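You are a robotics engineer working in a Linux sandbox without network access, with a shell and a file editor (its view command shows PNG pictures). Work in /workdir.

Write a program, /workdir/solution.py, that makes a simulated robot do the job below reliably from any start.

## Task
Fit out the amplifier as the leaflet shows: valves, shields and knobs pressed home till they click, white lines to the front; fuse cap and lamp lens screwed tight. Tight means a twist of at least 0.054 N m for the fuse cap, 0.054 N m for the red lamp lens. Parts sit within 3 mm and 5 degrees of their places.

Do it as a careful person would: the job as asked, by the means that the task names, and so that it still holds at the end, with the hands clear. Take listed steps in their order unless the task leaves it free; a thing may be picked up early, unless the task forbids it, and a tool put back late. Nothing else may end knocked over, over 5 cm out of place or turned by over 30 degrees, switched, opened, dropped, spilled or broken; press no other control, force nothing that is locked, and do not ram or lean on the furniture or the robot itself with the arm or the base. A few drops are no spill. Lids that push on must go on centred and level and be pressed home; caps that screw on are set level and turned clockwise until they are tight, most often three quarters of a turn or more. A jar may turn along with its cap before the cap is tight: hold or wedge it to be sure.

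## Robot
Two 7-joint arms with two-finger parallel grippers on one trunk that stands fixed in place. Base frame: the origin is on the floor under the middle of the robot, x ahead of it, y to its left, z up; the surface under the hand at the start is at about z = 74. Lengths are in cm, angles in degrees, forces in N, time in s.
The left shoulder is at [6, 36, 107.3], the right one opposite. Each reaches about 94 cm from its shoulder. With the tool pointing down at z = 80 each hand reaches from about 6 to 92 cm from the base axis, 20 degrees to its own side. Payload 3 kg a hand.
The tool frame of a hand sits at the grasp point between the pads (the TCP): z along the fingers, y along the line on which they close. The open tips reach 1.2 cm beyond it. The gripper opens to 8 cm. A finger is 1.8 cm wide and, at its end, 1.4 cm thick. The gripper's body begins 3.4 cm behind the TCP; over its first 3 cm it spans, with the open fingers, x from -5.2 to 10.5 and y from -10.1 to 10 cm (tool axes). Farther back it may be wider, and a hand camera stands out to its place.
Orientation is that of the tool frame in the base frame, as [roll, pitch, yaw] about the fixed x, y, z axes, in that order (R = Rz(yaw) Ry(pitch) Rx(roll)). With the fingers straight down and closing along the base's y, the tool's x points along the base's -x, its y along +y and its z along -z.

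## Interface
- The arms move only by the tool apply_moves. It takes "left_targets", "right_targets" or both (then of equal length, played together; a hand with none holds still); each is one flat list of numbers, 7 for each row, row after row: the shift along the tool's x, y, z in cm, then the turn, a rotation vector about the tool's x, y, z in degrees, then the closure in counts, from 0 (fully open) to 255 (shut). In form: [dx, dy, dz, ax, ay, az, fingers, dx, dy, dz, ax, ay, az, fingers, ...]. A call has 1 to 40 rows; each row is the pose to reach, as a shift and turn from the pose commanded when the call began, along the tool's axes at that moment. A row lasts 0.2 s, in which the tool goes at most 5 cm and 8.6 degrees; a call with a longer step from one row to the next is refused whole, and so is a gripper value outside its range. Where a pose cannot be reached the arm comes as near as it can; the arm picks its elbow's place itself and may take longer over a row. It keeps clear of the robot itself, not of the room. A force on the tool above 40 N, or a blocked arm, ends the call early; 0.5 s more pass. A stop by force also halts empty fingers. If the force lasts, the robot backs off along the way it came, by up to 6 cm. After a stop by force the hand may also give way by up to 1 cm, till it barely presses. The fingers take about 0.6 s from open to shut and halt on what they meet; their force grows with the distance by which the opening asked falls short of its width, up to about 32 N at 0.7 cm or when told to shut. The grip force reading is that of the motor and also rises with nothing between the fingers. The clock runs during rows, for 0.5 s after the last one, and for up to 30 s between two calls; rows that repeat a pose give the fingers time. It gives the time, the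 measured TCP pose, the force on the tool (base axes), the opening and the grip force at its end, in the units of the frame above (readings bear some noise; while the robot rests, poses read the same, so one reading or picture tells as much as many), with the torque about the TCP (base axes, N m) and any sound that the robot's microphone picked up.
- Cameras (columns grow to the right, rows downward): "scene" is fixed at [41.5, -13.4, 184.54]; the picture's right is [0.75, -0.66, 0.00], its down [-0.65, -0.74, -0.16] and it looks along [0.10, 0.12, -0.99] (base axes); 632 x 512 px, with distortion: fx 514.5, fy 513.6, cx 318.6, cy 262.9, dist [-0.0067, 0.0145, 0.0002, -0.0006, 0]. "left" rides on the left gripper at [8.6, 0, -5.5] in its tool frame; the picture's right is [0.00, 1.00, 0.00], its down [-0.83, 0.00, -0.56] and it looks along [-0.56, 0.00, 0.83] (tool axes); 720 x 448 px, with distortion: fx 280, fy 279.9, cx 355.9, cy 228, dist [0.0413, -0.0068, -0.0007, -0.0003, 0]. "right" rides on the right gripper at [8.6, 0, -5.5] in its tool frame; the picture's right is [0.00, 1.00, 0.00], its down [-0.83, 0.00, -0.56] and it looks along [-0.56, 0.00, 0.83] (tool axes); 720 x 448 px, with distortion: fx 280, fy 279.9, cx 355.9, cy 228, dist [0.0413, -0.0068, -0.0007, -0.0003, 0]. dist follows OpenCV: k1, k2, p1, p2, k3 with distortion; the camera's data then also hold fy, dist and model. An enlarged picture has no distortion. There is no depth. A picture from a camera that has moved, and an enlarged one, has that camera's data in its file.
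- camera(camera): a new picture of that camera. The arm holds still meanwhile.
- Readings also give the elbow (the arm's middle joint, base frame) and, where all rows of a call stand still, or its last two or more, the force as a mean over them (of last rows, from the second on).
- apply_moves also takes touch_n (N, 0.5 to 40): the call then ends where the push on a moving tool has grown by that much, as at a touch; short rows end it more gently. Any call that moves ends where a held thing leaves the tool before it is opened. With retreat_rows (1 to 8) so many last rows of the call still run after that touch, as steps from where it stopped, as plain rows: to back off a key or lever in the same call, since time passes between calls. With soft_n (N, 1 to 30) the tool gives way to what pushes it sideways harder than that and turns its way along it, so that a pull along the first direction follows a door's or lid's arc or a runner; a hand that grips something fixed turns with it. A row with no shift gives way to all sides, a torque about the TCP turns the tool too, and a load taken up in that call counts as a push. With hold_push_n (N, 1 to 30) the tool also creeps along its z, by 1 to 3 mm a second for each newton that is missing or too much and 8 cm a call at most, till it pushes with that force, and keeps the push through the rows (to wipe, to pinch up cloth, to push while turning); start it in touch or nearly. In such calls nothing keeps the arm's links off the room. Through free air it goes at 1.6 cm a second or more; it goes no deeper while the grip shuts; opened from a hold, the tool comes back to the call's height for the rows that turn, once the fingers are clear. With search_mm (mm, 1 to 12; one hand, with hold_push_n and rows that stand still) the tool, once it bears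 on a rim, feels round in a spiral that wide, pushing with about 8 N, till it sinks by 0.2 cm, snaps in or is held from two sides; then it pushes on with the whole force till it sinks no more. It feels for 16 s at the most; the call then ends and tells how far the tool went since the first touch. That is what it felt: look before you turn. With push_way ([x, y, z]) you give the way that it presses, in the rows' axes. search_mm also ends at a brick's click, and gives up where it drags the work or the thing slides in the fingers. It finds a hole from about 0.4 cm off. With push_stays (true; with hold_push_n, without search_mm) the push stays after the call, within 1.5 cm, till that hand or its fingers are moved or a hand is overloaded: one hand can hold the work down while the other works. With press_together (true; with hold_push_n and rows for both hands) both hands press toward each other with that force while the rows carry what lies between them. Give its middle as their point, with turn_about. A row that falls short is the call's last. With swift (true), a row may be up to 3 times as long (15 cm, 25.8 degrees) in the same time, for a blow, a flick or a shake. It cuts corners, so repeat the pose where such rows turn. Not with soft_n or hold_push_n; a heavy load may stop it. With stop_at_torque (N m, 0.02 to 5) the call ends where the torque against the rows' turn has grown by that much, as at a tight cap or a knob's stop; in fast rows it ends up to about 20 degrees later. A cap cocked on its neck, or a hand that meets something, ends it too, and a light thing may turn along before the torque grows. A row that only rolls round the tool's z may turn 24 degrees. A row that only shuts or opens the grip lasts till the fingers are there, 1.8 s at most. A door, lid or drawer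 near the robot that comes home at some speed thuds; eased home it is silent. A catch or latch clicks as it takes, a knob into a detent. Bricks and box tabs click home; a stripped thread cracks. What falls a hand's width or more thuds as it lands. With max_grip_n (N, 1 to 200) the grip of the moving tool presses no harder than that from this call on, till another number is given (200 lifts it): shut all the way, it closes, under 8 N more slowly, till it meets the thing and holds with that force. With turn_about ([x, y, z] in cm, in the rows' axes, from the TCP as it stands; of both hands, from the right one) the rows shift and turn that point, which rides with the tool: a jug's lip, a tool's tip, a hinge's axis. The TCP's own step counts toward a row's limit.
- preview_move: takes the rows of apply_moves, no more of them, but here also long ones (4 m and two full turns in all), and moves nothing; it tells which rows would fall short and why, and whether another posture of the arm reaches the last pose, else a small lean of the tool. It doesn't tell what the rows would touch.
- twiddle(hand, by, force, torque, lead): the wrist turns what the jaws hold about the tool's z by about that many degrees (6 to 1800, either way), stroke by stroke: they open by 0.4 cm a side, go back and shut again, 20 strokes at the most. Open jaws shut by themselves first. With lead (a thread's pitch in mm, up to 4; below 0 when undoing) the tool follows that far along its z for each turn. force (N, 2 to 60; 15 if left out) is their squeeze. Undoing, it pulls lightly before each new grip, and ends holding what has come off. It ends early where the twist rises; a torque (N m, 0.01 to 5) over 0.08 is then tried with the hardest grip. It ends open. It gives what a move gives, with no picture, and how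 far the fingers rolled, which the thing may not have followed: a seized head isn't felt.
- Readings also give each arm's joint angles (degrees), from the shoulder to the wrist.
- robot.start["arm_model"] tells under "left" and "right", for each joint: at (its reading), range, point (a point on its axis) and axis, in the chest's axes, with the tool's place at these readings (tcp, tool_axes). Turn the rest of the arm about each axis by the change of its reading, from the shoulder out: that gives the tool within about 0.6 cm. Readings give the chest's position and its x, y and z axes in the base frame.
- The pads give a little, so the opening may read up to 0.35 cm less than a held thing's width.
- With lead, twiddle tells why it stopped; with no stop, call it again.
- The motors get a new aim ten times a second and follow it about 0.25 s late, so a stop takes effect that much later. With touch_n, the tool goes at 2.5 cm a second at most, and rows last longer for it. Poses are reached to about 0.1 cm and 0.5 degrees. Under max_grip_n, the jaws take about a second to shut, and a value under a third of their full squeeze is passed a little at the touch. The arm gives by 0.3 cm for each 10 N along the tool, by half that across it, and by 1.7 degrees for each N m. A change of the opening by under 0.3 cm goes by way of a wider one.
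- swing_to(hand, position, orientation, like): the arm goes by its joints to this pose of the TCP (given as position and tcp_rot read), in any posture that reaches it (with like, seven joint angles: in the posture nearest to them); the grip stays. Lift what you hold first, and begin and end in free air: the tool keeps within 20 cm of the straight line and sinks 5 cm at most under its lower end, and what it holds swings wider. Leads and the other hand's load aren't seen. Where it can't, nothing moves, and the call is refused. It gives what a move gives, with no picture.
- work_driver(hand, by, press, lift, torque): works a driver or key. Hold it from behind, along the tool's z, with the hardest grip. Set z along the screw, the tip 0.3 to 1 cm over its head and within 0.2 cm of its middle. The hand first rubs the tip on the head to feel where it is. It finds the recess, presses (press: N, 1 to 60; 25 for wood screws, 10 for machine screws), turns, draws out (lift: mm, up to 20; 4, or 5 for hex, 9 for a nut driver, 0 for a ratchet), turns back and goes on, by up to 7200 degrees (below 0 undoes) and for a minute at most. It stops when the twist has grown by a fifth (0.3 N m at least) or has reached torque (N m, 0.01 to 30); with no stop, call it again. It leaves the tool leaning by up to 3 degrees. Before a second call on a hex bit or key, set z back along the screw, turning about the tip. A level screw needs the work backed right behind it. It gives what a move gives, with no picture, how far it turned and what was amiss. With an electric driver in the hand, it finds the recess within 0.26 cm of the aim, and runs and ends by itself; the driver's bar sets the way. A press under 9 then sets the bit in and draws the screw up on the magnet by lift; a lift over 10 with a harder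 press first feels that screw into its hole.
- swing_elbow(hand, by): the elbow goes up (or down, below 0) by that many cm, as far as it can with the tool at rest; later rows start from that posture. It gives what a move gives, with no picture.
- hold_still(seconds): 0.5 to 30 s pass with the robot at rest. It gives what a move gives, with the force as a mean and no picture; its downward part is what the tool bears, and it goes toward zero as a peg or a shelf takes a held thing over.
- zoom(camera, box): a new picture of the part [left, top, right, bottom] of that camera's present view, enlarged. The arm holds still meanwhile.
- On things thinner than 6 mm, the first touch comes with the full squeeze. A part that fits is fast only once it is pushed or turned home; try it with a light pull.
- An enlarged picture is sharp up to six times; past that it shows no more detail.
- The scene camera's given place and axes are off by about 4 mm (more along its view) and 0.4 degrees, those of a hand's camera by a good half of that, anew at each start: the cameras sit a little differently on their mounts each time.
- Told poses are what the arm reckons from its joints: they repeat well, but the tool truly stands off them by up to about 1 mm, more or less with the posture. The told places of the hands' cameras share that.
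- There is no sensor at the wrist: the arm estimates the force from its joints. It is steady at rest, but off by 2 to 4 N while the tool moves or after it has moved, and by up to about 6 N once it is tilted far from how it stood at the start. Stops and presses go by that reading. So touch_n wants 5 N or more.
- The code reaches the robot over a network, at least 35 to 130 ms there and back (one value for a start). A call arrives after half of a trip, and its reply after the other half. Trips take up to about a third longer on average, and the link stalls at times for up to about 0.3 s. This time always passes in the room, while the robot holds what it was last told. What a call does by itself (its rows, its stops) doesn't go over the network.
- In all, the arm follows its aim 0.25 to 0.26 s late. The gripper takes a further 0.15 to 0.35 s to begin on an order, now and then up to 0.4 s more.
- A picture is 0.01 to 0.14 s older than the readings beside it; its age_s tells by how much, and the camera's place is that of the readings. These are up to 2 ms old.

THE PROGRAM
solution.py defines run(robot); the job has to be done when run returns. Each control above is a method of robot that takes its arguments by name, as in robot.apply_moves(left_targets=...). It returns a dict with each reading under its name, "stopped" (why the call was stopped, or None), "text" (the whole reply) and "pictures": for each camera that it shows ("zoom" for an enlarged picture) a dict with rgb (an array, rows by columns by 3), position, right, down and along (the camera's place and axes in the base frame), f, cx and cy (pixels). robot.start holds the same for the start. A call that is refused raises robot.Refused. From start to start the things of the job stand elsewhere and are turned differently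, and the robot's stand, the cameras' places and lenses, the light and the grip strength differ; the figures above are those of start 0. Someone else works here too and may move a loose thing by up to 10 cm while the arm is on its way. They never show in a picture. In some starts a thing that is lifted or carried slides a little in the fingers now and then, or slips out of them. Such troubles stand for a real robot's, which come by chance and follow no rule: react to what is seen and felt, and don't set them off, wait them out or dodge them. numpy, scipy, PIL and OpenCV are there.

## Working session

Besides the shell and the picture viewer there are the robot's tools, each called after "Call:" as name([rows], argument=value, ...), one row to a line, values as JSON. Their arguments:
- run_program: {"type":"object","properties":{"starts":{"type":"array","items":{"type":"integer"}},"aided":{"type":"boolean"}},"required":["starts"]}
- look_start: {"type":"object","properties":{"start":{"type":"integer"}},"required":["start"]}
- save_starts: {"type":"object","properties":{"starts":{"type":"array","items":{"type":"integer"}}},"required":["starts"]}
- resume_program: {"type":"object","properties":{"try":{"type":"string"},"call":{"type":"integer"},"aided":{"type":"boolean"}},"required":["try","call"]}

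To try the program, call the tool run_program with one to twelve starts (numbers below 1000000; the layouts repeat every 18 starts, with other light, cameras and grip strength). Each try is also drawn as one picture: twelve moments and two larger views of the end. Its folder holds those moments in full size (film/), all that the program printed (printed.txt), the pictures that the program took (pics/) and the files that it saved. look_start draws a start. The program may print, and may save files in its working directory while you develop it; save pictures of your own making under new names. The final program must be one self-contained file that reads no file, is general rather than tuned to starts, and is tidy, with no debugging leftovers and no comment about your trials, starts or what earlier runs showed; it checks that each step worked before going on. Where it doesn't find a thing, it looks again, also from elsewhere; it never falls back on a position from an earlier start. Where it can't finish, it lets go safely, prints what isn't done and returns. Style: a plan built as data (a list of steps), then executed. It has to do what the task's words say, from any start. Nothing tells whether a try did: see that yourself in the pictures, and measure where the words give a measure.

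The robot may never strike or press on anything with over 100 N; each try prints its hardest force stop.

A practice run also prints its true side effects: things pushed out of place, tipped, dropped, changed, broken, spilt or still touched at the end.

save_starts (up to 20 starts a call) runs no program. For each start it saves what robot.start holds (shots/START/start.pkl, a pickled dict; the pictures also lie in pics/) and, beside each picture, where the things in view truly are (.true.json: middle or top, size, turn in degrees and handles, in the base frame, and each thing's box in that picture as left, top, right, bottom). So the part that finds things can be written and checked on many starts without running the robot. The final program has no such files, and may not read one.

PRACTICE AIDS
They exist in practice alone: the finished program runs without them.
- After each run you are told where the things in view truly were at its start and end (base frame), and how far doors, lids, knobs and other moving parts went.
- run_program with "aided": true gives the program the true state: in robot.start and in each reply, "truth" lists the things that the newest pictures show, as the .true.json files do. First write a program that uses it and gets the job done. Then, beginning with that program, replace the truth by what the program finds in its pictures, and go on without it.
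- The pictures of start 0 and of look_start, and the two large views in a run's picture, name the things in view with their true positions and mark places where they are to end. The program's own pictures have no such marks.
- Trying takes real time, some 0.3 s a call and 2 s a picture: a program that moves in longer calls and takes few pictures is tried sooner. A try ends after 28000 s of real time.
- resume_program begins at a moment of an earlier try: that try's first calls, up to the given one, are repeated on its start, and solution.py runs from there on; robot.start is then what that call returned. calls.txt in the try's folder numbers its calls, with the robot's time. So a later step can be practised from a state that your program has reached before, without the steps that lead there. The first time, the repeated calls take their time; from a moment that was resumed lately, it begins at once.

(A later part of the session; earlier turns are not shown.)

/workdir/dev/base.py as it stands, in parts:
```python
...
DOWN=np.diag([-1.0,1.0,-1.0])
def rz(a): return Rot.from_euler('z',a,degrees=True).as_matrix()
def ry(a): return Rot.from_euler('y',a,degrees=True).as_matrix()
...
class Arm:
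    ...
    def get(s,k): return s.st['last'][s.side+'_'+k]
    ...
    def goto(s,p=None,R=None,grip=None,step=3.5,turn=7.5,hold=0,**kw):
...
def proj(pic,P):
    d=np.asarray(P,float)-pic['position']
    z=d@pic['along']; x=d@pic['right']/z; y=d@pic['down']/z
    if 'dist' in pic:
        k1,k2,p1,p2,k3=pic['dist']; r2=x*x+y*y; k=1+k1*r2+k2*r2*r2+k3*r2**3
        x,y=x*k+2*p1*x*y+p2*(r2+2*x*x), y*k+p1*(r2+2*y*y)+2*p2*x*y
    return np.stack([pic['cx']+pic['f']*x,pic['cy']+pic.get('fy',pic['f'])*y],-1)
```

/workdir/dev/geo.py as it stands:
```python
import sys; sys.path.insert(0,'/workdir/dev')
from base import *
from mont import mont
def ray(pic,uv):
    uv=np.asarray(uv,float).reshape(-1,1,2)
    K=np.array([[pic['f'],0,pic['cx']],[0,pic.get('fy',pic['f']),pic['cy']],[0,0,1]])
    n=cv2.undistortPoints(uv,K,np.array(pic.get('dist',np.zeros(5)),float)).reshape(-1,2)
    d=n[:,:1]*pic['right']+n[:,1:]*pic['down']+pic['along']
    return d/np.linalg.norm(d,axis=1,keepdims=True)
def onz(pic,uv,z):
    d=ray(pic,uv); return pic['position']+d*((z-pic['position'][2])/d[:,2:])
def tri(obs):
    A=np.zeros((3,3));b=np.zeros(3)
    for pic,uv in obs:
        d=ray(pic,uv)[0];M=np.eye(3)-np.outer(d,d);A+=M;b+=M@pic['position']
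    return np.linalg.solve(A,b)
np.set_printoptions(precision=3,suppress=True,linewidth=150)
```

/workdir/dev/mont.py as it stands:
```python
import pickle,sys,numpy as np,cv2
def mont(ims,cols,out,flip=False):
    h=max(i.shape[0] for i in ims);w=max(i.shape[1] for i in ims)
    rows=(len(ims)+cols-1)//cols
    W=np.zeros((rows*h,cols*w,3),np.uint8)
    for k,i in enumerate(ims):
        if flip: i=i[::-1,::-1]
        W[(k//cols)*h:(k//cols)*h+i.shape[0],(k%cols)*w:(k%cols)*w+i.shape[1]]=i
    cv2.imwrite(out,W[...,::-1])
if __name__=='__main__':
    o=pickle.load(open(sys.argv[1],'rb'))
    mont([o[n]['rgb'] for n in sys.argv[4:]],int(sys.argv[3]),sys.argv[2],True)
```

View /workdir/v/a.png

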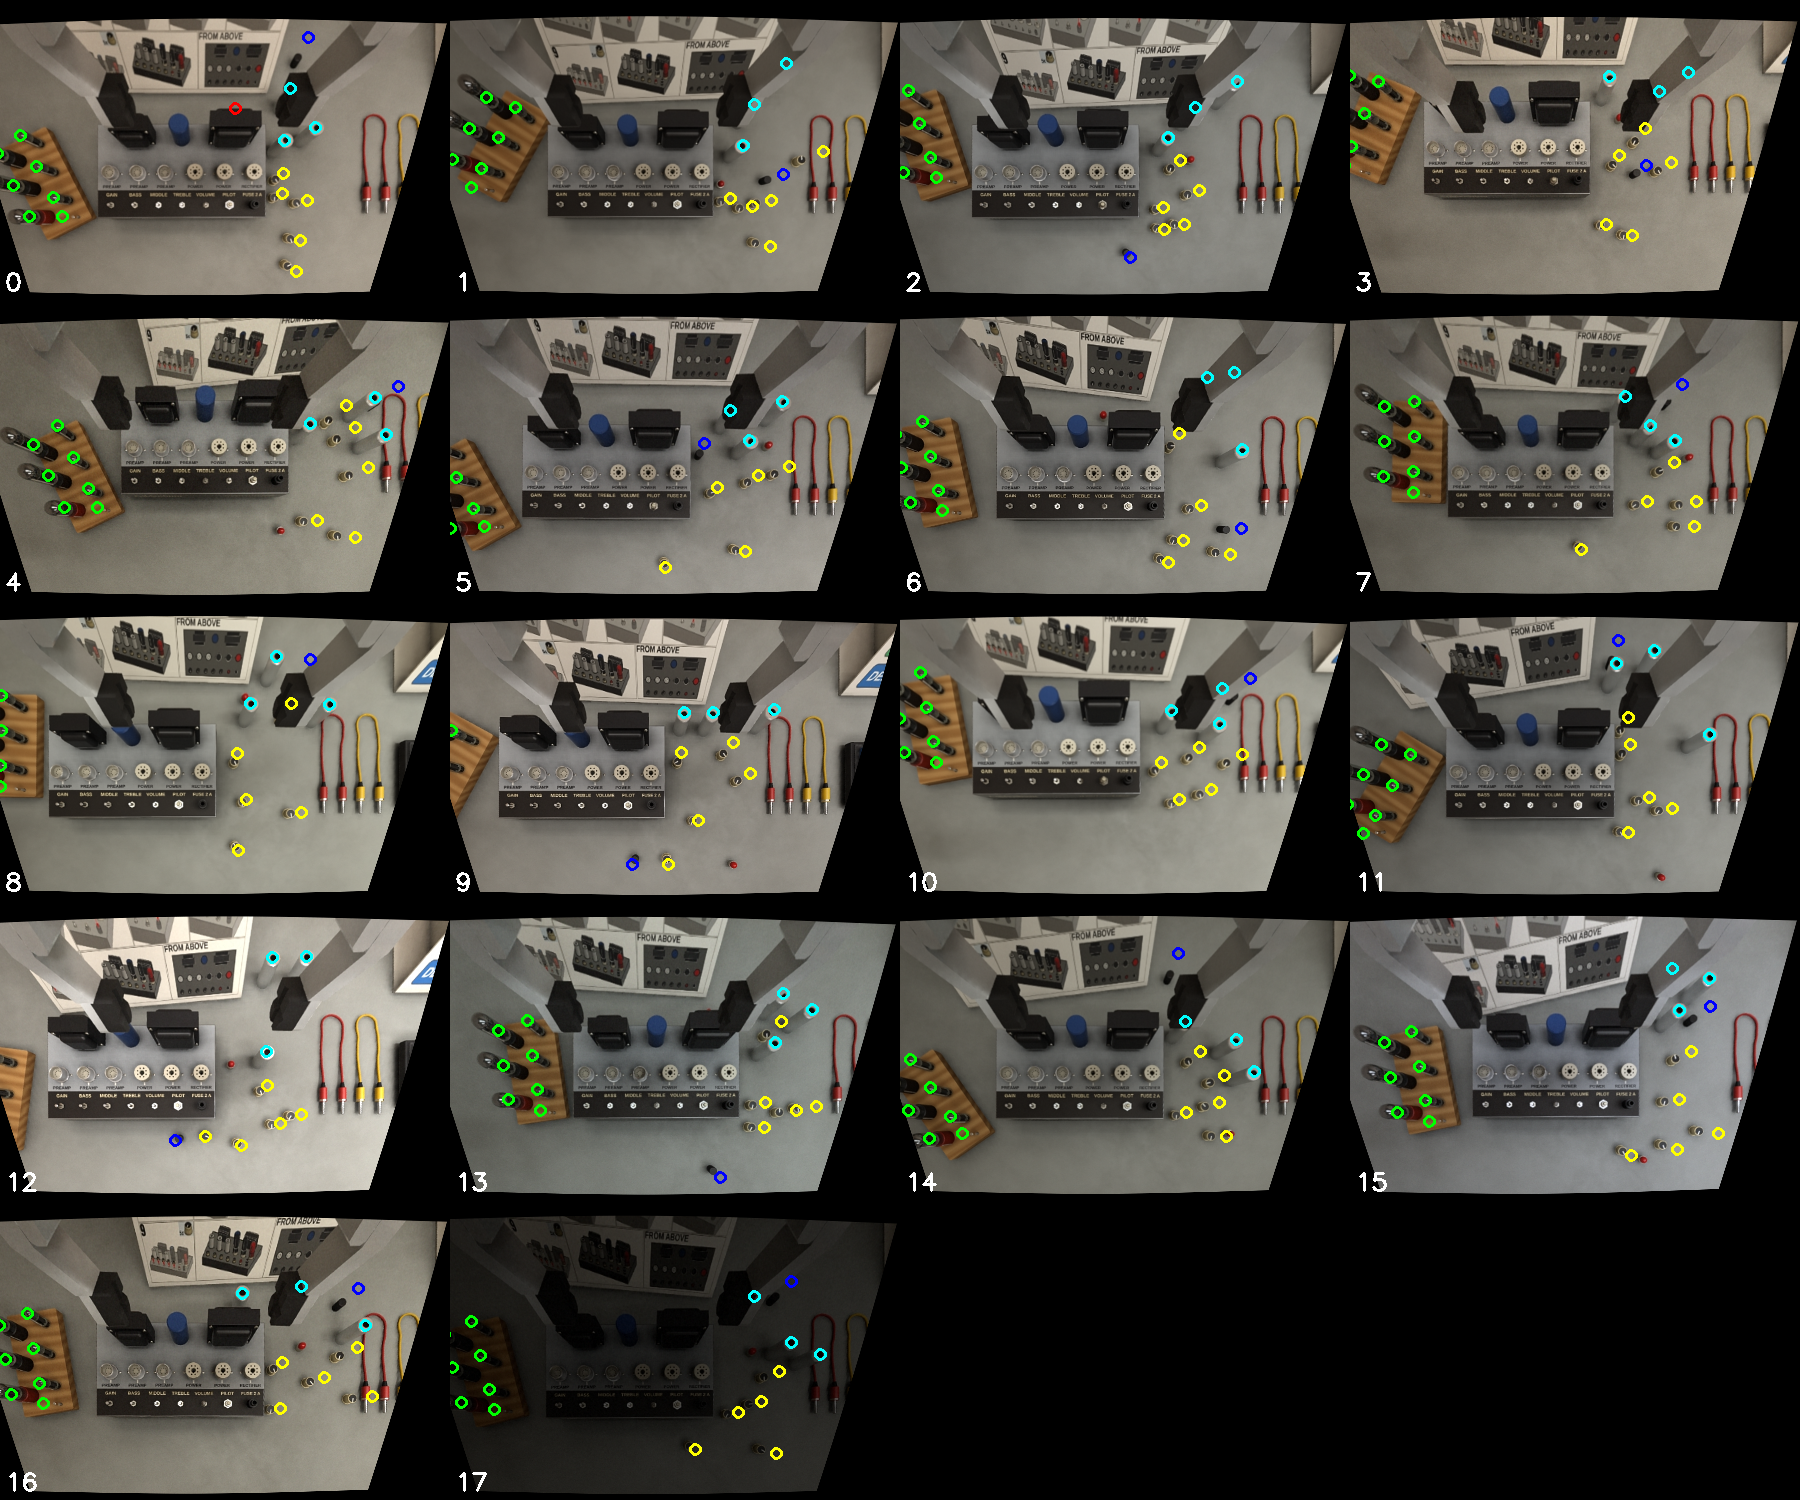

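```bash
cd /workdir && python3 - <<'EOF'
import sys; sys.path.insert(0,'/workdir/dev')
from geo import *
for s in range(18):
    o=pickle.load(open(f'/workdir/survey/{s}.pkl','rb'))
    print(s,[(k,int(v['rgb'].mean())) for k,v in o.items() if k!='truth'])
ims=[]
for s,k in [(0,'R2'),(6,'R2'),(13,'R2'),(17,'R0'),(11,'R1'),(1,'L0')]:
    ims.append(pickle.load(open(f'/workdir/survey/{s}.pkl','rb'))[k]['rgb'])
mont(ims,2,'/workdir/v/a.png',True)
EOF
```

```text
0 [('L0', 107), ('R0', 107), ('R1', 110), ('R2', 117), ('R3', 109), ('L1', 104), ('S', 118)]
1 [('L0', 108), ('R0', 126), ('R1', 105), ('R2', 118), ('R3', 95), ('L1', 105), ('S', 136)]
2 [('L0', 114), ('R0', 106), ('R1', 122), ('R2', 116), ('R3', 100), ('L1', 106), ('S', 132)]
3 [('L0', 99), ('R0', 112), ('R1', 121), ('R2', 117), ('R3', 110), ('L1', 115), ('S', 98)]
4 [('L0', 123), ('R0', 110), ('R1', 107), ('R2', 103), ('R3', 106), ('L1', 115), ('S', 103)]
5 [('L0', 124), ('R0', 131), ('R1', 122), ('R2', 129), ('R3', 104), ('L1', 114), ('S', 103)]
6 [('L0', 137), ('R0', 106), ('R1', 106), ('R2', 106), ('R3', 103), ('L1', 128), ('S', 126)]
7 [('L0', 124), ('R0', 118), ('R1', 112), ('R2', 115), ('R3', 96), ('L1', 134), ('S', 134)]
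8 [('L0', 95), ('R0', 141), ('R1', 116), ('R2', 120), ('R3', 119), ('L1', 99), ('S', 121)]
9 [('L0', 106), ('R0', 130), ('R1', 129), ('R2', 127), ('R3', 114), ('L1', 121), ('S', 118)]
10 [('L0', 106), ('R0', 130), ('R1', 122), ('R2', 117), ('R3', 117), ('L1', 108), ('S', 122)]
11 [('L0', 102), ('R0', 101), ('R1', 105), ('R2', 109), ('R3', 98), ('L1', 103), ('S', 128)]
12 [('L0', 104), ('R0', 151), ('R1', 156), ('R2', 156), ('R3', 149), ('L1', 105), ('S', 124)]
13 [('L0', 125), ('R0', 110), ('R1', 110), ('R2', 105), ('R3', 102), ('L1', 112), ('S', 118)]
14 [('L0', 117), ('R0', 92), ('R1', 100), ('R2', 105), ('R3', 89), ('L1', 120), ('S', 126)]
15 [('L0', 117), ('R0', 131), ('R1', 134), ('R2', 133), ('R3', 110), ('L1', 124), ('S', 110)]
16 [('L0', 83), ('R0', 112), ('R1', 112), ('R2', 118), ('R3', 105), ('L1', 91), ('S', 118)]
17 [('L0', 120), ('R0', 29), ('R1', 25), ('R2', 32), ('R3', 26), ('L1', 119), ('S', 106)]
```

View /workdir/v/a.png

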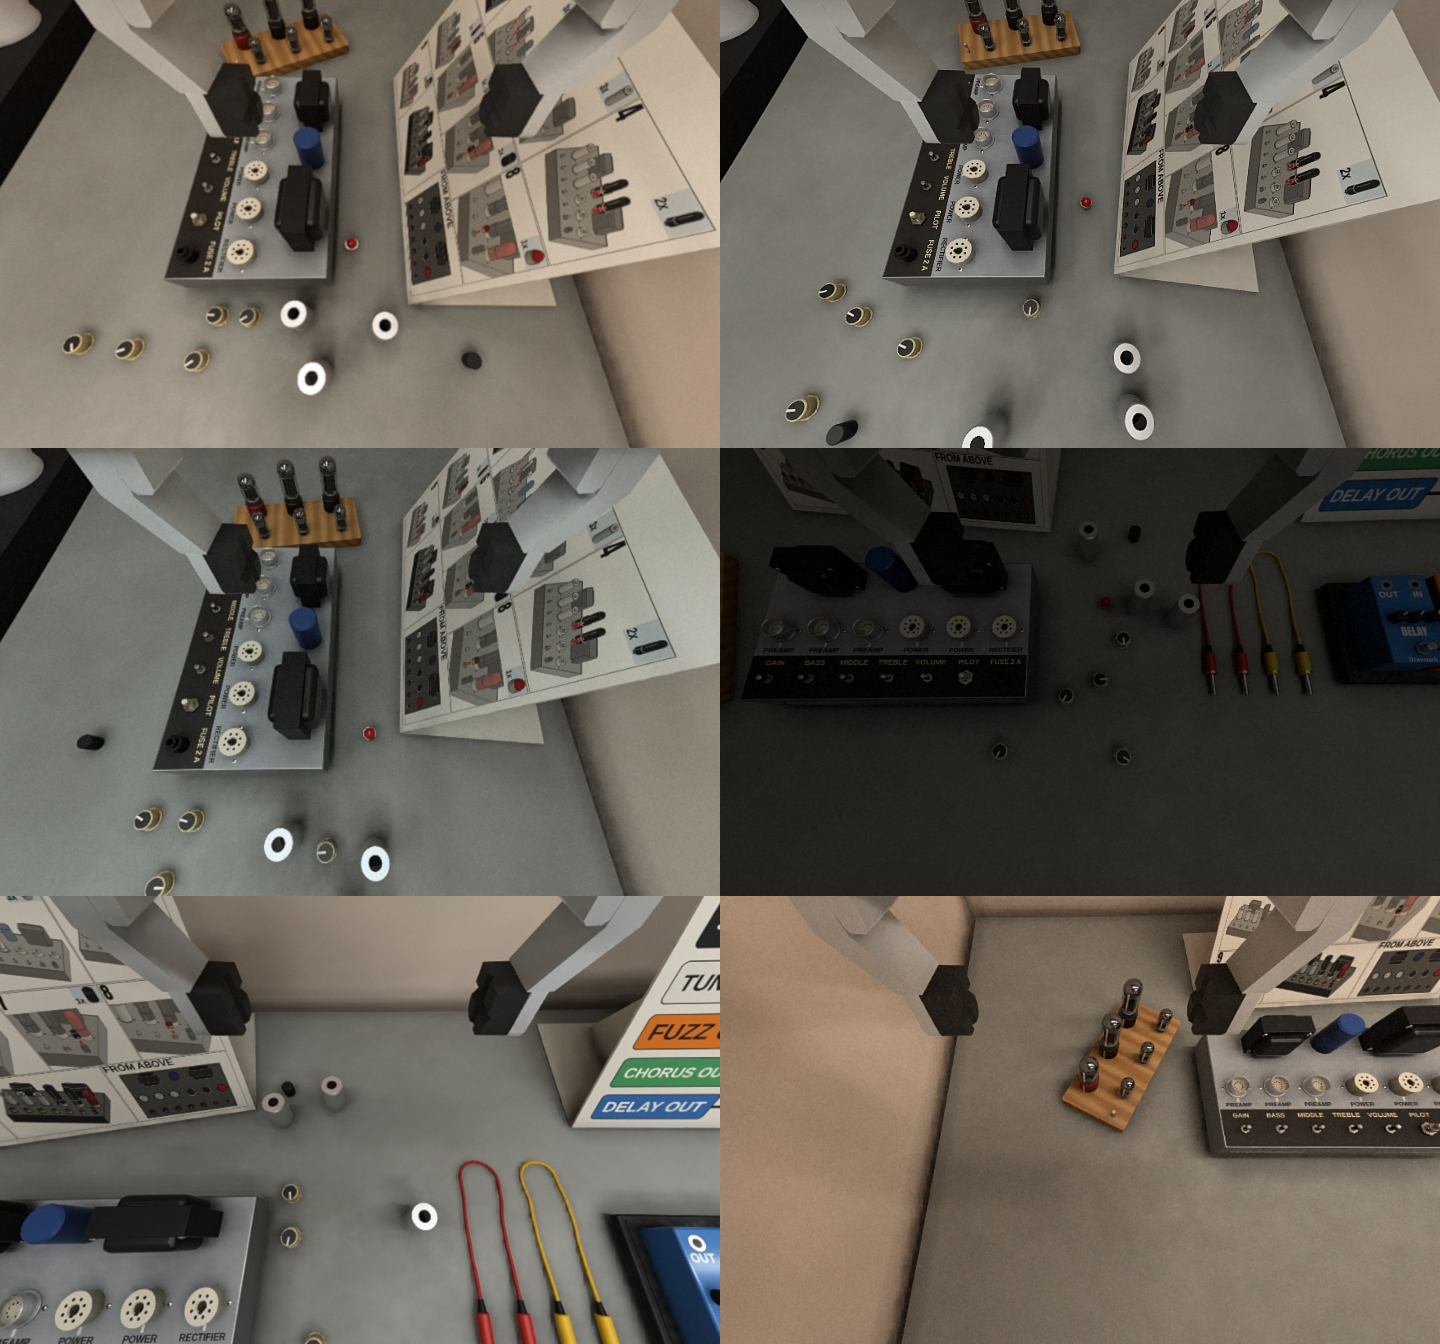

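```bash
cd /workdir
cat > dev/ba0.py <<'EOF'
import sys; sys.path.insert(0,'/workdir/dev')
from geo import *
from scipy.optimize import least_squares
o=pickle.load(open('/workdir/runs/003_start0/out.pkl','rb'))
def ortho(pic,c,hx,hy,res):
    X,Y=np.meshgrid(np.arange(hx,-hx-1e-6,-res),np.arange(hy,-hy-1e-6,-res),indexing='ij')
    uv=proj(pic,np.stack([X+c[0],Y+c[1],np.full_like(X,c[2])],-1)).astype(np.float32)
    h,w=pic['rgb'].shape[:2]
    ok=(uv[...,0]>0)&(uv[...,0]<w-1)&(uv[...,1]>0)&(uv[...,1]<h-1)
    return cv2.remap(pic['rgb'],uv[...,0],uv[...,1],cv2.INTER_CUBIC),ok
if __name__=='__main__':
  for n,c in [('front2',[65.45,-3.85,81.0]),('side21',[65.45,-3.85,81.0]),('front0',[65.4,2.05,80.5]),('side0',[65.4,2.05,80.5])]:
    im,_=ortho(o[n],c,1.6,1.6,0.01); g=im.mean(-1)
    m=(g<0.55*cv2.medianBlur(g.astype(np.uint8),61)).astype(np.uint8)
    k,l,s,ce=cv2.connectedComponentsWithStats(m)
    P=[(1.6-ce[i][1]*.01,1.6-ce[i][0]*.01,np.sqrt(s[i,4]/np.pi)*.01) for i in range(1,k) if 80<s[i,4]<900 and abs(s[i,2]-s[i,3])<5 and s[i,4]>0.6*s[i,2]*s[i,3]]
    P=np.array(P)
    r=least_squares(lambda q:np.hypot(P[:,0]-q[0],P[:,1]-q[1])-q[2],[0,0,.7]).x
    print(n,r,np.sort(np.degrees(np.arctan2(P[:,1]-r[1],P[:,0]-r[0]))).round(1),P[:,2].mean())
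EOF
python3 dev/ba0.py
```

```text
front2 [ 0.091 -0.009  0.889] [-157.2 -112.2  -67.3  -22.    23.    67.9  112.9  157.8] 0.13682193635435316
side21 [-0.061  0.089  0.884] [-157.1 -112.   -67.1  -22.1   22.9   67.9  112.9  157.9] 0.13507982930883244
front0 [-0.002  0.068  0.596] [-143.8 -107.7  -71.5  -35.6    0.5   36.4   72.5  108.6  144.3] 0.07772224011591426
side0 [ 0.021 -0.001  0.593] [-143.6 -107.7  -71.7  -35.6    0.5   36.5   72.6  108.5  144.5] 0.07640606111365614
```

```bash
cd /workdir && cat > dev/e5.py <<'EOF'
def run(robot):
    st={'last':robot.start}
    L=Arm(robot,'left',st);Rr=Arm(robot,'right',st)
    out={}
    def cam(name,arm,box=None):
        r=robot.camera(camera=arm.side)['pictures'][arm.side] if box is None else robot.zoom(camera=arm.side,box=box)['pictures']['zoom']
        pic=dict(r); pic['tcp']=arm.p; pic['R']=arm.R; pic['q']=arm.get('joint angles'); pic['gap']=arm.get('finger_gap'); out[name]=pic; return pic
    L.goto([45,45,105],DOWN)
    for arm in (Rr,L):
        for g in (0,128,255,0):
            arm.goto([45,20 if arm is L else -20,100],ry(50)@DOWN,grip=g,hold=7)
            cam(f'{arm.side}_fing{g}',arm,[176,224,536,448])
        for i,(y,yaw,tilt,d) in enumerate([(-1,0,20,22),(-1,0,0,18),(-1,60,10,20),(-1,-60,10,20),(-1,30,34,22),(-1,-30,34,22),(11,0,0,14),(2,0,0,14),(-10,0,0,19),(-15,0,0,19),(-15,-30,-20,16),(5,0,-20,10),(-6,90,0,18),(4,-90,0,18)]):
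            R=rz(yaw)@ry(tilt)@DOWN
            look=R@ry(-34+(20 if tilt<=0 else 0))@[0,0,1]
            P=np.array([63.5,y,80])-d*look-R@[8.6,0,-5.5]
            P[2]=max(P[2],90.5)
            arm.goto(P,R); e0=arm.p-P
            st['last']=robot.hold_still(seconds=1.5)
            print(arm.side,i,P.round(1),'err',e0.round(2),(arm.p-P).round(2),Rot.from_matrix(arm.R@R.T).as_rotvec(degrees=True).round(2),arm.get('ft_force'),arm.get('ft_torque'))
            p=cam(f'{arm.side}_{i}',arm)
            if i in (6,7,8,9,10,11,12):
                u,v=proj(p,[59.2,y if i!=12 else -13,80.5]); u=min(max(u,120),600);v=min(max(v,75),373)
                cam(f'{arm.side}_{i}z',arm,[int(u-120),int(v-75),int(u+120),int(v+75)])
        arm.goto([45,45 if arm is L else -45,105],DOWN)
    pickle.dump(out,open('out.pkl','wb'))
EOF
cat dev/base.py dev/e5.py > solution.py
```

```text
(no output)
```

Call:
run_program(starts=[0,18], aided=true)

```text
start 0: the program ran to its end; ended at 151 s after 117 calls; force stops 9, the hardest at 51 N; side effects: none; picture: runs/007_start0/film.png
truly, at the start (base frame, cm): fuse middle [56.8, 22.5, 75.9], turned -63.0 degrees; small preamp valve middle [60.6, 24.4, 77.7], turned -63.0 degrees; valve shield middle [82.2, -23.1, 76.9], turned -94.0 degrees; small preamp valve middle [66.8, 27.6, 77.7], turned -63.0 degrees; valve shield middle [72.0, -21.9, 76.9], turned -81.0 degrees; small preamp valve middle [73.0, 30.8, 77.7], turned -63.0 degrees; valve shield middle [74.5, -28.1, 76.9], turned -112.0 degrees; black power valve middle [63.0, 32.4, 79.5], turned -63.0 degrees; black power valve middle [69.3, 35.6, 79.5], turned -63.0 degrees; red rectifier valve middle [56.8, 29.2, 78.7], turned -63.0 degrees;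 cream knob middle [61.3, -21.5, 74.8], turned -93.0 degrees; cream knob middle [45.7, -24.3, 74.8], turned 25.0 degrees; cream knob middle [51.9, -25.1, 74.8], turned -71.0 degrees; cream knob middle [60.0, -26.4, 74.8], turned -57.0 degrees; cream knob middle [65.3, -21.7, 74.8], turned -58.0 degrees; fuse cap middle [92.6, -26.7, 75.0], turned -88.0 degrees
truly, at the end (base frame, cm): small preamp valve middle [60.6, 24.4, 77.7], turned -63.0 degrees; valve shield middle [82.2, -23.1, 76.9], turned -94.0 degrees; small preamp valve middle [66.8, 27.6, 77.7], turned -63.0 degrees; valve shield middle [72.0, -21.9, 76.9], turned -81.0 degrees; small preamp valve middle [73.0, 30.8, 77.7], turned -63.0 degrees; valve shield middle [74.5, -28.1, 76.9], turned -112.0 degrees; black power valve middle [63.0, 32.4, 79.5], turned -63.0 degrees; black power valve middle [69.3, 35.6, 79.5], turned -63.0 degrees; red rectifier valve middle [56.8, 29.2, 78.7], turned -63.0 degrees; cream knob middle [61.3, -21.5, 74.8], turned -93.0 degrees; cream knob middle [45.7, -24.3, 74.8], turned 25.0 degrees; cream knob middle [51.9, -25.1, 74.8], turned -71.0 degrees; cream knob middle [60.0, -26.4, 74.8], turned -57.0 degrees; cream knob middle [65.3, -21.7, 74.8], turned -58.0 degrees; fuse cap middle [92.6, -26.7, 75.0], turned -88.0 degrees; red lamp lens middle [78.2, -12.0, 75.0], turned -75.0 degrees
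.   -0.03  0.  ] [ 0.02 -0.03  0.01] [ 0.1 -0.  -0. ] [1.5, -0.1, 0.2] [0.31, 0.13, 0.07]
right 9 [ 67.5 -15.   92.9] err [0.01 0.02 0.04] [0.01 0.04 0.04] [ 0.1 -0.  -0. ] [1.1, 0.8, -0.3] [0.17, 0.09, -0.02]
right 10 [ 64.4 -15.5  91. ] err [ 0.01 -0.   -0.02] [ 0.01  0.01 -0.01] [ 0.  -0.   0.1] [0.9, -0.3, -2.0] [0.31, 0.08, 0.08]
right 11 [67.9  5.  90.5] err [ 0.05 -0.13  0.  ] [ 0.04 -0.13 -0.01] [-0.09 -0.   -0.03] [1.0, 0.5, -0.8] [0.22, 0.04, -0.03]
right 12 [63.5 -1.8 92. ] err [-0.05 -0.09 -0.04] [ 0.    0.05 -0.03] [-0. -0.  0.] [0.7, -2.1, -1.3] [0.35, 0.06, 0.1]
right 13 [63.5 -0.2 92. ] err [-0.01  0.05  0.14] [-0.04 -0.07 -0.01] [-0.1 -0.  -0. ] [-0.2, 0.4, -1.4] [0.36, -0.12, -0.17]
left 0 [64.4 -1.  93.2] err [-19.36  20.99   6.79] [-19.34  21.01   6.81] [ 0.53 29.9  -0.21] [-2.7, 1.3, -0.3] [-0.1, 0.0, -0.01]
left 1 [67.7 -1.  92. ] err [-10.39   9.21   3.66] [-10.83   9.9    3.93] [ 0.08 23.2  -0.87] [-1.1, 1.2, 1.0] [-0.22, -0.12, -0.02]
left 2 [63.2 -1.5 91.4] err [-4.66  6.34  3.02] [-4.77  6.34  2.94] [ -5.23   3.48 -40.06] [-1.1, 1.3, -0.9] [-0.12, 0.02, 0.03]
left 3 [63.2 -0.5 91.4] err [-3.17  4.92  2.39] [-3.14  5.    2.36] [-1.24  7.02 64.17] [-0.6, -0.1, -1.5] [-0.02, -0.11, -0.07]
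left 4 [67.   1.  92.6] err [-5.77  2.4   0.89] [-5.85  2.36  0.87] [  1.01 -16.01 -19.87] [-2.8, -0.2, -0.5] [0.02, -0.22, 0.12]
left 5 [67.  -3.  92.6] err [-4.18  5.3   0.96] [-4.16  5.37  0.96] [ -8.42 -11.41  31.24] [-1.7, 0.5, -1.3] [-0.05, -0.01, 0.02]
left 6 [68.7 11.  90.5] err [-0.02 -0.02  0.06] [-0.04 -0.04  0.07] [ 0.1 -0.3 -0.2] [-1.8, -1.3, 0.8] [0.02, -0.12, 0.03]
left 7 [68.7  2.  90.5] err [ 0.81  5.28 -0.02] [ 0.89  5.5  -0.04] [-3.3  -0.04  1.3 ] [-0.5, 0.1, 0.8] [0.04, -0.01, -0.01]
left 8 [ 67.5 -10.   92.9] err [ 2.5  14.87 -2.07] [ 2.52 14.92 -2.07] [-5.21  0.46  3.03] [0.0, -0.6, -0.2] [0.11, 0.1, 0.14]
left 9 [ 67.5 -15.   92.9] err [ 2.88 17.3  -1.77] [ 2.96 17.51 -1.67] [-7.14  0.83  4.46] [-0.9, -0.5, 0.7] [0.18, -0.17, 0.02]
left 10 [ 64.4 -15.5  91. ] err [ 6.31 16.29  0.18] [ 6.29 16.26  0.19] [-4.52 19.92 28.87] [-1.5, -0.1, -1.9] [0.03, -0.09, 0.01]
left 11 [67.9  5.  90.5] err [-0.01 -0.04  0.07] [ 0.01 -0.04  0.07] [-0.  -0.1 -0.2] [-1.1, -0.9, 0.8] [0.08, -0.08, 0.03]
left 12 [63.5 -1.8 92. ] err [-0.02 -0.07  0.02] [ 0.   -0.02 -0.02] [ 0.1 -0.  -0.2] [-1.9, -1.2, 0.1] [0.28, -0.06, 0.03]
left 13 [63.5 -0.2 92. ] err [ 0.03  0.05 -0.06] [ 0.02  0.04 -0.05] [ 0.  -0.   0.2] [-1.2, 0.5, -0.6] [0.05, -0.1, -0.02]

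start 18: the program ran to its end; ended at 142 s after 117 calls; force stops 9, the hardest at 58 N; side effects: none; picture: runs/007_start18/film.png
truly, at the start (base frame, cm): fuse middle [56.8, 22.5, 75.9], turned -63.0 degrees; small preamp valve middle [60.6, 24.4, 77.7], turned -63.0 degrees; valve shield middle [82.2, -23.1, 76.9], turned -94.0 degrees; small preamp valve middle [66.8, 27.6, 77.7], turned -63.0 degrees; valve shield middle [72.0, -21.9, 76.9], turned -81.0 degrees; small preamp valve middle [73.0, 30.8, 77.7], turned -63.0 degrees; valve shield middle [74.5, -28.1, 76.9], turned -112.0 degrees; black power valve middle [63.0, 32.4, 79.5], turned -63.0 degrees; black power valve middle [69.3, 35.6, 79.5], turned -63.0 degrees; red rectifier valve middle [56.8, 29.2, 78.7], turned -63.0 degrees; cream knob middle [61.3, -21.5, 74.8], turned -93.0 degrees; cream knob middle [45.7, -24.3, 74.8], turned 25.0 degrees; cream knob middle [51.9, -25.1, 74.8], turned -71.0 degrees; cream knob middle [60.0, -26.4, 74.8], turned -57.0 degrees; cream knob middle [65.3, -21.7, 74.8], turned -58.0 degrees; fuse cap middle [92.6, -26.7, 75.0], turned -88.0 degrees
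truly, at the end (base frame, cm): fuse middle [56.8, 22.5, 75.9], turned -63.0 degrees; small preamp valve middle [60.6, 24.4, 77.7], turned -63.0 degrees; valve shield middle [82.2, -23.1, 76.9], turned -94.0 degrees; valve shield middle [72.0, -21.9, 76.9], turned -81.0 degrees; small preamp valve middle [73.0, 30.8, 77.7], turned -63.0 degrees; valve shield middle [74.5, -28.1, 76.9], turned -112.0 degrees; black power valve middle [63.0, 32.4, 79.5], turned -63.0 degrees; red rectifier valve middle [56.8, 29.2, 78.7], turned -63.0 degrees; cream knob middle [61.3, -21.5, 74.8], turned -93.0 degrees; cream knob middle [45.7, -24.3, 74.8], turned 25.0 degrees; cream knob middle [51.9, -25.1, 74.8], turned -71.0 degrees; cream knob middle [60.0, -26.4, 74.8], turned -57.0 degrees; cream knob middle [65.3, -21.7, 74.8], turned -58.0 degrees; fuse cap middle [92.6, -26.7, 75.0], turned -88.0 degrees; red lamp lens middle [78.2, -12.0, 75.0], turned -75.0 degrees; amplifier chassis middle [66.0, -1.0, 80.0], turned -90.0 degrees
rr [-0.01 -0.02  0.02] [ 0.01 -0.05  0.04] [-0.2 -0.1 -0. ] [0.3, 1.1, -0.4] [-0.03, 0.12, -0.02]
right 9 [ 67.5 -15.   92.9] err [-0.    0.04 -0.01] [ 0.01  0.02 -0.04] [ 0.3  0.2 -0. ] [0.1, 0.6, 0.4] [-0.03, 0.2, -0.13]
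right 10 [ 64.4 -15.5  91. ] err [ 0.01 -0.    0.  ] [-0.01  0.02 -0.02] [ 0.11 -0.18  0.07] [1.2, -0.9, 0.9] [0.19, 0.33, -0.01]
right 11 [67.9  5.  90.5] err [ 0.11  0.01 -0.1 ] [ 0.12 -0.04 -0.08] [ 0.09  0.1  -0.47] [-1.1, -1.0, 0.6] [-0.01, 0.05, 0.01]
right 12 [63.5 -1.8 92. ] err [ 0.   -0.03  0.05] [-0.01 -0.04  0.03] [-0.4  0.1  0.1] [0.3, 0.4, 0.0] [0.09, 0.16, -0.16]
right 13 [63.5 -0.2 92. ] err [ 0.05 -0.05 -0.03] [0.03 0.02 0.02] [ 0.  -0.1  0.2] [-1.3, -2.1, 0.9] [0.3, -0.12, -0.06]
left 0 [64.4 -1.  93.2] err [-19.27  20.99   6.8 ] [-19.27  21.01   6.81] [ 0.95 29.2  -0.26] [-0.1, -2.1, -1.1] [0.05, 0.13, -0.2]
left 1 [67.7 -1.  92. ] err [-9.5   8.79  3.55] [-9.55  9.06  3.5 ] [-1.57 18.82 -0.99] [-0.6, -1.1, -0.4] [0.07, 0.1, -0.1]
left 2 [63.2 -1.5 91.4] err [-4.06  6.22  3.03] [-4.1   6.42  3.02] [ -6.34   0.64 -43.09] [0.1, -1.4, 1.4] [0.07, 0.08, -0.12]
left 3 [63.2 -0.5 91.4] err [-2.48  4.66  2.1 ] [-2.41  4.67  2.21] [-4.14  5.69 56.68] [0.2, -1.8, -1.6] [0.13, 0.24, -0.12]
left 4 [67.   1.  92.6] err [-5.27  2.07  0.77] [-5.25  2.1   0.76] [ -1.5  -19.45 -25.24] [-0.4, -1.5, -1.8] [0.08, 0.1, -0.06]
left 5 [67.  -3.  92.6] err [-3.67  5.39  0.94] [-3.67  5.12  0.82] [-10.67 -12.79  25.92] [0.0, -1.6, -0.1] [0.18, 0.08, -0.11]
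left 6 [68.7 11.  90.5] err [-0.02 -0.15 -0.02] [ 0.05 -0.03 -0.01] [ 0.   0.1 -0.2] [0.0, -2.6, -0.3] [0.22, 0.05, 0.03]
left 7 [68.7  2.  90.5] err [ 0.83  5.24 -0.07] [ 0.84  5.55 -0.08] [-3.2   0.36  1.31] [1.9, -1.8, -1.5] [0.33, 0.26, -0.05]
left 8 [ 67.5 -10.   92.9] err [ 2.49 14.76 -2.06] [ 2.59 14.75 -2.05] [-5.72  0.54  3.23] [1.1, -0.5, -0.9] [0.16, 0.22, 0.04]
left 9 [ 67.5 -15.   92.9] err [ 2.87 16.32 -1.58] [ 3.05 16.92 -1.64] [-7.64  0.91  4.47] [0.6, -0.3, -0.4] [0.05, 0.19, 0.04]
left 10 [ 64.4 -15.5  91. ] err [ 6.23 15.36  0.25] [ 6.26 15.49  0.27] [-5.51 20.29 28.36] [0.9, -1.1, -0.5] [0.05, 0.1, 0.0]
left 11 [67.9  5.  90.5] err [-0.05  0.04  0.  ] [ 0.01 -0.05  0.02] [-0.09  0.   -0.13] [1.9, -1.2, -0.4] [0.14, 0.15, 0.1]
left 12 [63.5 -1.8 92. ] err [0.04 0.02 0.02] [0.04 0.02 0.01] [ 0.  -0.2  0.1] [0.5, -0.1, 0.8] [-0.01, 0.14, -0.06]
left 13 [63.5 -0.2 92. ] err [-0.02 -1.22 -0.01] [-0.02 -1.23 -0.01] [   0.2    -0.22 -149.  ] [0.6, -1.0, -0.6] [0.09, 0.0, 0.12]
```

```bash
cd /workdir && sed -n 1,9p runs/007_start0/printed.txt; grep -n -i "stop\|force" runs/007_start0/calls.txt | head -3; cat >> dev/geo.py <<'EOF'
def fk(model,q):
    R=np.eye(3);t=np.zeros(3);pts=[]
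    for a,p,q0,qi in zip(model['axis'],model['point'],model['at'],q):
        pts.append(R@p+t)
        r=Rot.from_rotvec(np.array(a)*np.radians(qi-q0)).as_matrix()
        t=t+R@(np.array(p)-r@p);R=R@r
    return np.array(pts+[R@model['tcp']+t])+[0,0,107.3],R@np.array(model['tool_axes']).T
EOF
python3 - <<'EOF'
import sys; sys.path.insert(0,'/workdir/dev')
from geo import *
o=pickle.load(open('/workdir/runs/007_start0/out.pkl','rb'))
m=pickle.load(open('/workdir/shots/0/start.pkl','rb'))['arm_model']
for n in ['left_fing0']+[f'left_{i}' for i in (0,1,5,6,7,8,9,11,13)]+['right_fing0','right_0','right_6','right_9']:
    P,_=fk(m[n.split('_')[0]],o[n]['q']);print(n,o[n]['q'],'elbow',P[3].round(),'wrist',P[4].round())
import glob
fs=sorted(glob.glob('/workdir/runs/007_start0/film/*'))
mont([cv2.imread(f)[...,::-1] for f in fs[5:11]],3,'/workdir/v/a.png')
i=cv2.imread('/workdir/v/a.png');cv2.imwrite('/workdir/v/a.png',cv2.resize(i,None,fx=.6,fy=.6))
EOF
```

```text
right 0 [64.4 -1.  93.2] err [-0.03  0.12 -0.02] [-0.04  0.1  -0.03] [-0.   0.1  0.3] [0.6, -0.8, 0.4] [0.23, 0.05, -0.09]
right 1 [67.7 -1.  92. ] err [-0.03  0.04  0.02] [-0.02  0.01  0.02] [ 0.   0.1 -0.2] [-0.4, -0.5, 0.1] [0.13, -0.14, -0.06]
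right 2 [63.2 -1.5 91.4] err [ 0.01 -0.05 -0.09] [-0.01 -0.03 -0.07] [ 0.21 -0.24 -0.08] [0.2, -0.9, -0.9] [0.3, -0.12, 0.0]
right 3 [63.2 -0.5 91.4] err [ 0.03 -0.02  0.06] [ 0.06 -0.04  0.03] [-0.28  0.29  0.17] [0.6, -0.9, -0.5] [0.41, -0.05, -0.06]
right 4 [67.   1.  92.6] err [-1.21 -0.49 -0.32] [-1.22 -0.45 -0.32] [ -1.69  -6.93 -24.11] [-0.9, -1.3, -1.0] [0.38, -0.12, 0.05]
right 5 [67.  -3.  92.6] err [-0.06 -0.02  0.03] [-0.05 -0.05  0.03] [ 0.09 -0.17  0.39] [-0.4, -1.2, 0.4] [0.34, -0.19, -0.02]
right 6 [68.7 11.  90.5] err [ 0.1   0.01 -0.1 ] [ 0.1   0.01 -0.1 ] [ 0.1  0.2 -0.2] [0.4, -1.7, 0.1] [0.48, -0.11, 0.19]
right 7 [68.7  2.  90.5] err [-0.04  0.06 -0.01] [-0.03  0.07  0.  ] [-0.3 -0.2 -0. ] [0.2, -1.3, -0.7] [0.29, 0.0, -0.07]
right 8 [ 67.5 -10.   92.9] err [-0.   -0.03  0.  ] [ 0.02 -0.03  0.01] [ 0.1 -0.  -0. ] [1.5, -0.1, 0.2] [0.31, 0.13, 0.07]
left_fing0 [8.6, 13.8, 7.8, 112.6, 11.1, 102.0, 14.3] elbow [ 21.  33. 136.] wrist [ 55.  22. 120.]
left_0 [-51.9, 46.9, 79.9, 112.3, -15.3, 103.5, 45.4] elbow [ 27.  50. 128.] wrist [ 57.  26. 118.]
left_1 [-30.1, 49.7, 70.4, 98.5, -31.6, 84.3, 48.6] elbow [ 32.  42. 126.] wrist [ 60.  16. 117.]
left_5 [-15.4, 57.8, 62.8, 80.9, -32.2, 82.5, 47.0] elbow [ 36.  37. 121.] wrist [ 65.  11. 114.]
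left_6 [-24.0, 50.5, 57.9, 94.7, -47.8, 62.4, 47.9] elbow [ 34.  41. 124.] wrist [ 63.  17. 111.]
left_7 [-19.9, 53.5, 57.2, 89.9, -46.1, 61.7, 49.2] elbow [ 35.  39. 123.] wrist [ 64.  15. 111.]
left_8 [-16.4, 54.7, 56.2, 86.2, -44.1, 61.8, 50.5] elbow [ 35.  37. 122.] wrist [ 64.  13. 111.]
left_9 [-13.0, 55.9, 55.2, 82.5, -42.1, 61.8, 51.3] elbow [ 36.  36. 121.] wrist [ 65.  11. 111.]
left_11 [-14.4, 41.5, 47.4, 103.9, -61.8, 41.4, 66.8] elbow [ 32.  36. 127.] wrist [ 58.  13. 109.]
left_13 [15.6, 33.7, 19.5, 95.5, -13.4, 53.1, -49.6] elbow [ 28.  27. 129.] wrist [ 57.   5. 113.]
right_fing0 [8.4, 13.5, 7.7, 113.2, 11.6, 101.6, 14.4] elbow [ 21. -33. 136.] wrist [ 55. -22. 120.]
right_0 [21.9, 43.9, 9.4, 72.2, 3.3, 82.0, 28.5] elbow [ 31. -24. 124.] wrist [ 64.  -5. 115.]
right_6 [33.8, 56.9, 5.6, 54.9, -4.9, 68.4, 38.8] elbow [ 31. -18. 118.] wrist [ 62.   6. 111.]
right_9 [15.7, 26.5, 3.5, 103.4, -1.9, 50.1, 20.1] elbow [ 27. -30. 132.] wrist [ 59. -18. 114.]
```

View /workdir/v/a.png

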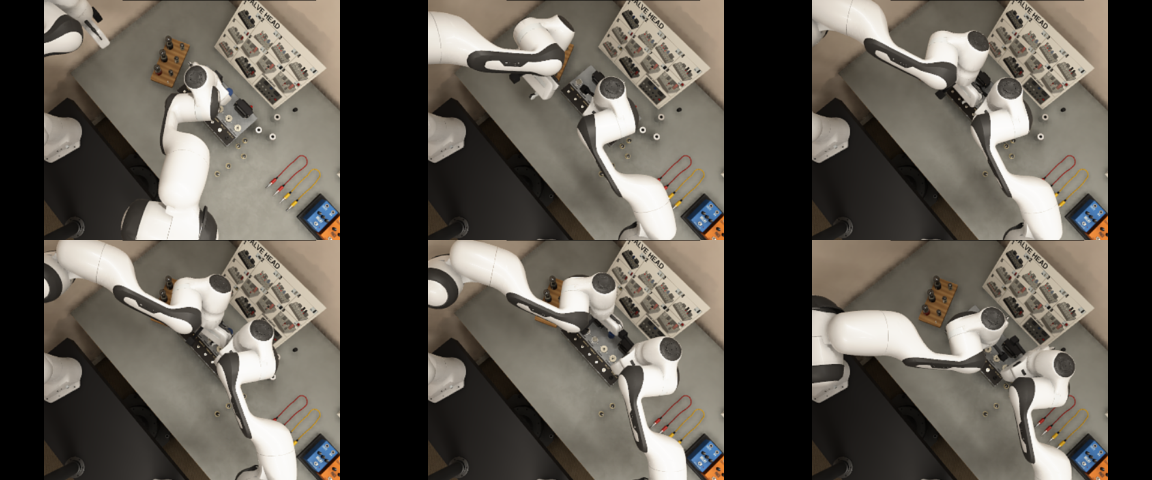

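```bash
cd /workdir && sed -n 20,24p runs/007_start0/calls.txt; sed -n 55,61p runs/007_start0/calls.txt; cat > dev/e6.py <<'EOF'
def extra(r): return [l for l in r['text'].split('\n') if not l.startswith(('left_','right_','chest'))]
def run(robot):
    st={'last':robot.hold_still(seconds=0.5)}
    L=Arm(robot,'left',st);Rr=Arm(robot,'right',st)
    print(Rr.p,Rr.get('tcp_rot'),Rr.get('joint angles'))
    r=Rr.goto([45,-45,105],DOWN); print(r['stopped'],extra(r),Rr.p,Rr.get('tcp_rot'),Rr.get('joint angles'))
    r=Rr.goto([45,-45,105],DOWN); print(r['stopped'],extra(r),Rr.p,Rr.get('tcp_rot'),Rr.get('joint angles'))
    r=robot.preview_move(right_targets=[-20,10,10,0,0,0,0, -47.6,18.3,29.3,0,0,0,0]); print({k:v for k,v in r.items() if k!='truth'})
    r=robot.preview_move(right_targets=[-20,10,10,0,0,0,0]); print({k:v for k,v in r.items() if k!='truth'})
EOF
cat dev/base.py dev/e6.py > solution.py
```

```text
20 31.5 s hold_still
21 31.5 s camera
22 34.3 s apply_moves
23 36.4 s hold_still
24 36.5 s camera
55 70.7 s zoom
56 76.1 s apply_moves
57 78.2 s hold_still
58 78.2 s camera
59 79.7 s apply_moves
60 83.2 s apply_moves
61 83.3 s zoom
```

Call:
resume_program(try="007_start0", call=58)

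```text
start 0: the program ran to its end; ended at 82 s after 5 calls; force stops 0; side effects: none; picture: runs/008_start0/film.png
truly, at the start (base frame, cm): fuse middle [56.8, 22.5, 75.9], turned -63.0 degrees; small preamp valve middle [60.6, 24.4, 77.7], turned -63.0 degrees; valve shield middle [82.2, -23.1, 76.9], turned -94.0 degrees; small preamp valve middle [66.8, 27.6, 77.7], turned -63.0 degrees; valve shield middle [72.0, -21.9, 76.9], turned -81.0 degrees; small preamp valve middle [73.0, 30.8, 77.7], turned -63.0 degrees; valve shield middle [74.5, -28.1, 76.9], turned -112.0 degrees; black power valve middle [63.0, 32.4, 79.5], turned -63.0 degrees; black power valve middle [69.3, 35.6, 79.5], turned -63.0 degrees; red rectifier valve middle [56.8, 29.2, 78.7], turned -63.0 degrees; cream knob middle [61.3, -21.5, 74.8], turned -93.0 degrees; cream knob middle [45.7, -24.3, 74.8], turned 25.0 degrees; cream knob middle [51.9, -25.1, 74.8], turned -71.0 degrees; cream knob middle [60.0, -26.4, 74.8], turned -57.0 degrees; cream knob middle [65.3, -21.7, 74.8], turned -58.0 degrees; fuse cap middle [92.6, -26.7, 75.0], turned -88.0 degrees
truly, at the end (base frame, cm): fuse middle [56.8, 22.5, 75.9], turned -63.0 degrees; small preamp valve middle [60.6, 24.4, 77.7], turned -63.0 degrees; valve shield middle [82.2, -23.1, 76.9], turned -94.0 degrees; small preamp valve middle [66.8, 27.6, 77.7], turned -63.0 degrees; valve shield middle [72.0, -21.9, 76.9], turned -81.0 degrees; small preamp valve middle [73.0, 30.8, 77.7], turned -63.0 degrees; valve shield middle [74.5, -28.1, 76.9], turned -112.0 degrees; black power valve middle [63.0, 32.4, 79.5], turned -63.0 degrees; black power valve middle [69.3, 35.6, 79.5], turned -63.0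 degrees; red rectifier valve middle [56.8, 29.2, 78.7], turned -63.0 degrees; cream knob middle [61.3, -21.5, 74.8], turned -93.0 degrees; cream knob middle [45.7, -24.3, 74.8], turned 25.0 degrees; cream knob middle [51.9, -25.1, 74.8], turned -71.0 degrees; cream knob middle [60.0, -26.4, 74.8], turned -57.0 degrees; cream knob middle [65.3, -21.7, 74.8], turned -58.0 degrees; fuse cap middle [92.6, -26.7, 75.0], turned -88.0 degrees
[63.48 -0.32 91.97] [-180.0, 0.1, 90.0] [-18.3, 56.9, 67.1, 92.9, -55.6, 69.4, -208.7]
None ['clock: 80.6', 'right hand out of reach, approached as far as the arm can: row 2 (row 2: joint 7 at its end (1 is at the shoulder); short by 2.1 cm and 4.0 degrees)', "right joints allow a turn about the tool's z of: [330.0, 0.0]"] [61.96 -4.5  93.08] [-179.9, 0.0, 97.7] [-30.9, 88.3, 96.7, 99.4, -87.1, 96.4, -209.0]
None ['clock: 81.4', 'right hand out of reach, approached as far as the arm can: row 1 (row 1: joint 7 at its end (1 is at the shoulder); short by 3.5 cm and 6.0 degrees)', "right joints allow a turn about the tool's z of: [330.0, 0.0]"] [61.97 -4.49 93.05] [-179.9, 0.1, 97.7] [-30.9, 88.2, 96.6, 99.3, -87.1, 96.4, -209.0]
{'stopped': None, 'text': 'right hand would fall short: row 1, 2 (row 1: joint 7 at its end (1 is at the shoulder); short by 24.3 cm and 0.0 degrees; no clear posture reaches the last pose from here)', 'right hand would fall short': 'row 1, 2 (row 1: joint 7 at its end (1 is at the shoulder); short by 24.3 cm and 0.0 degrees; no clear posture reaches the last pose from here)', 'pictures': {}}
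{'stopped': None, 'text': 'right hand would fall short: row 1 (row 1: joint 7 at its end (1 is at the shoulder); short by 24.3 cm and 0.0 degrees; another posture of the arm reaches the last pose)', 'right hand would fall short': 'row 1 (row 1: joint 7 at its end (1 is at the shoulder); short by 24.3 cm and 0.0 degrees; another posture of the arm reaches the last pose)', 'pictures': {}}
```

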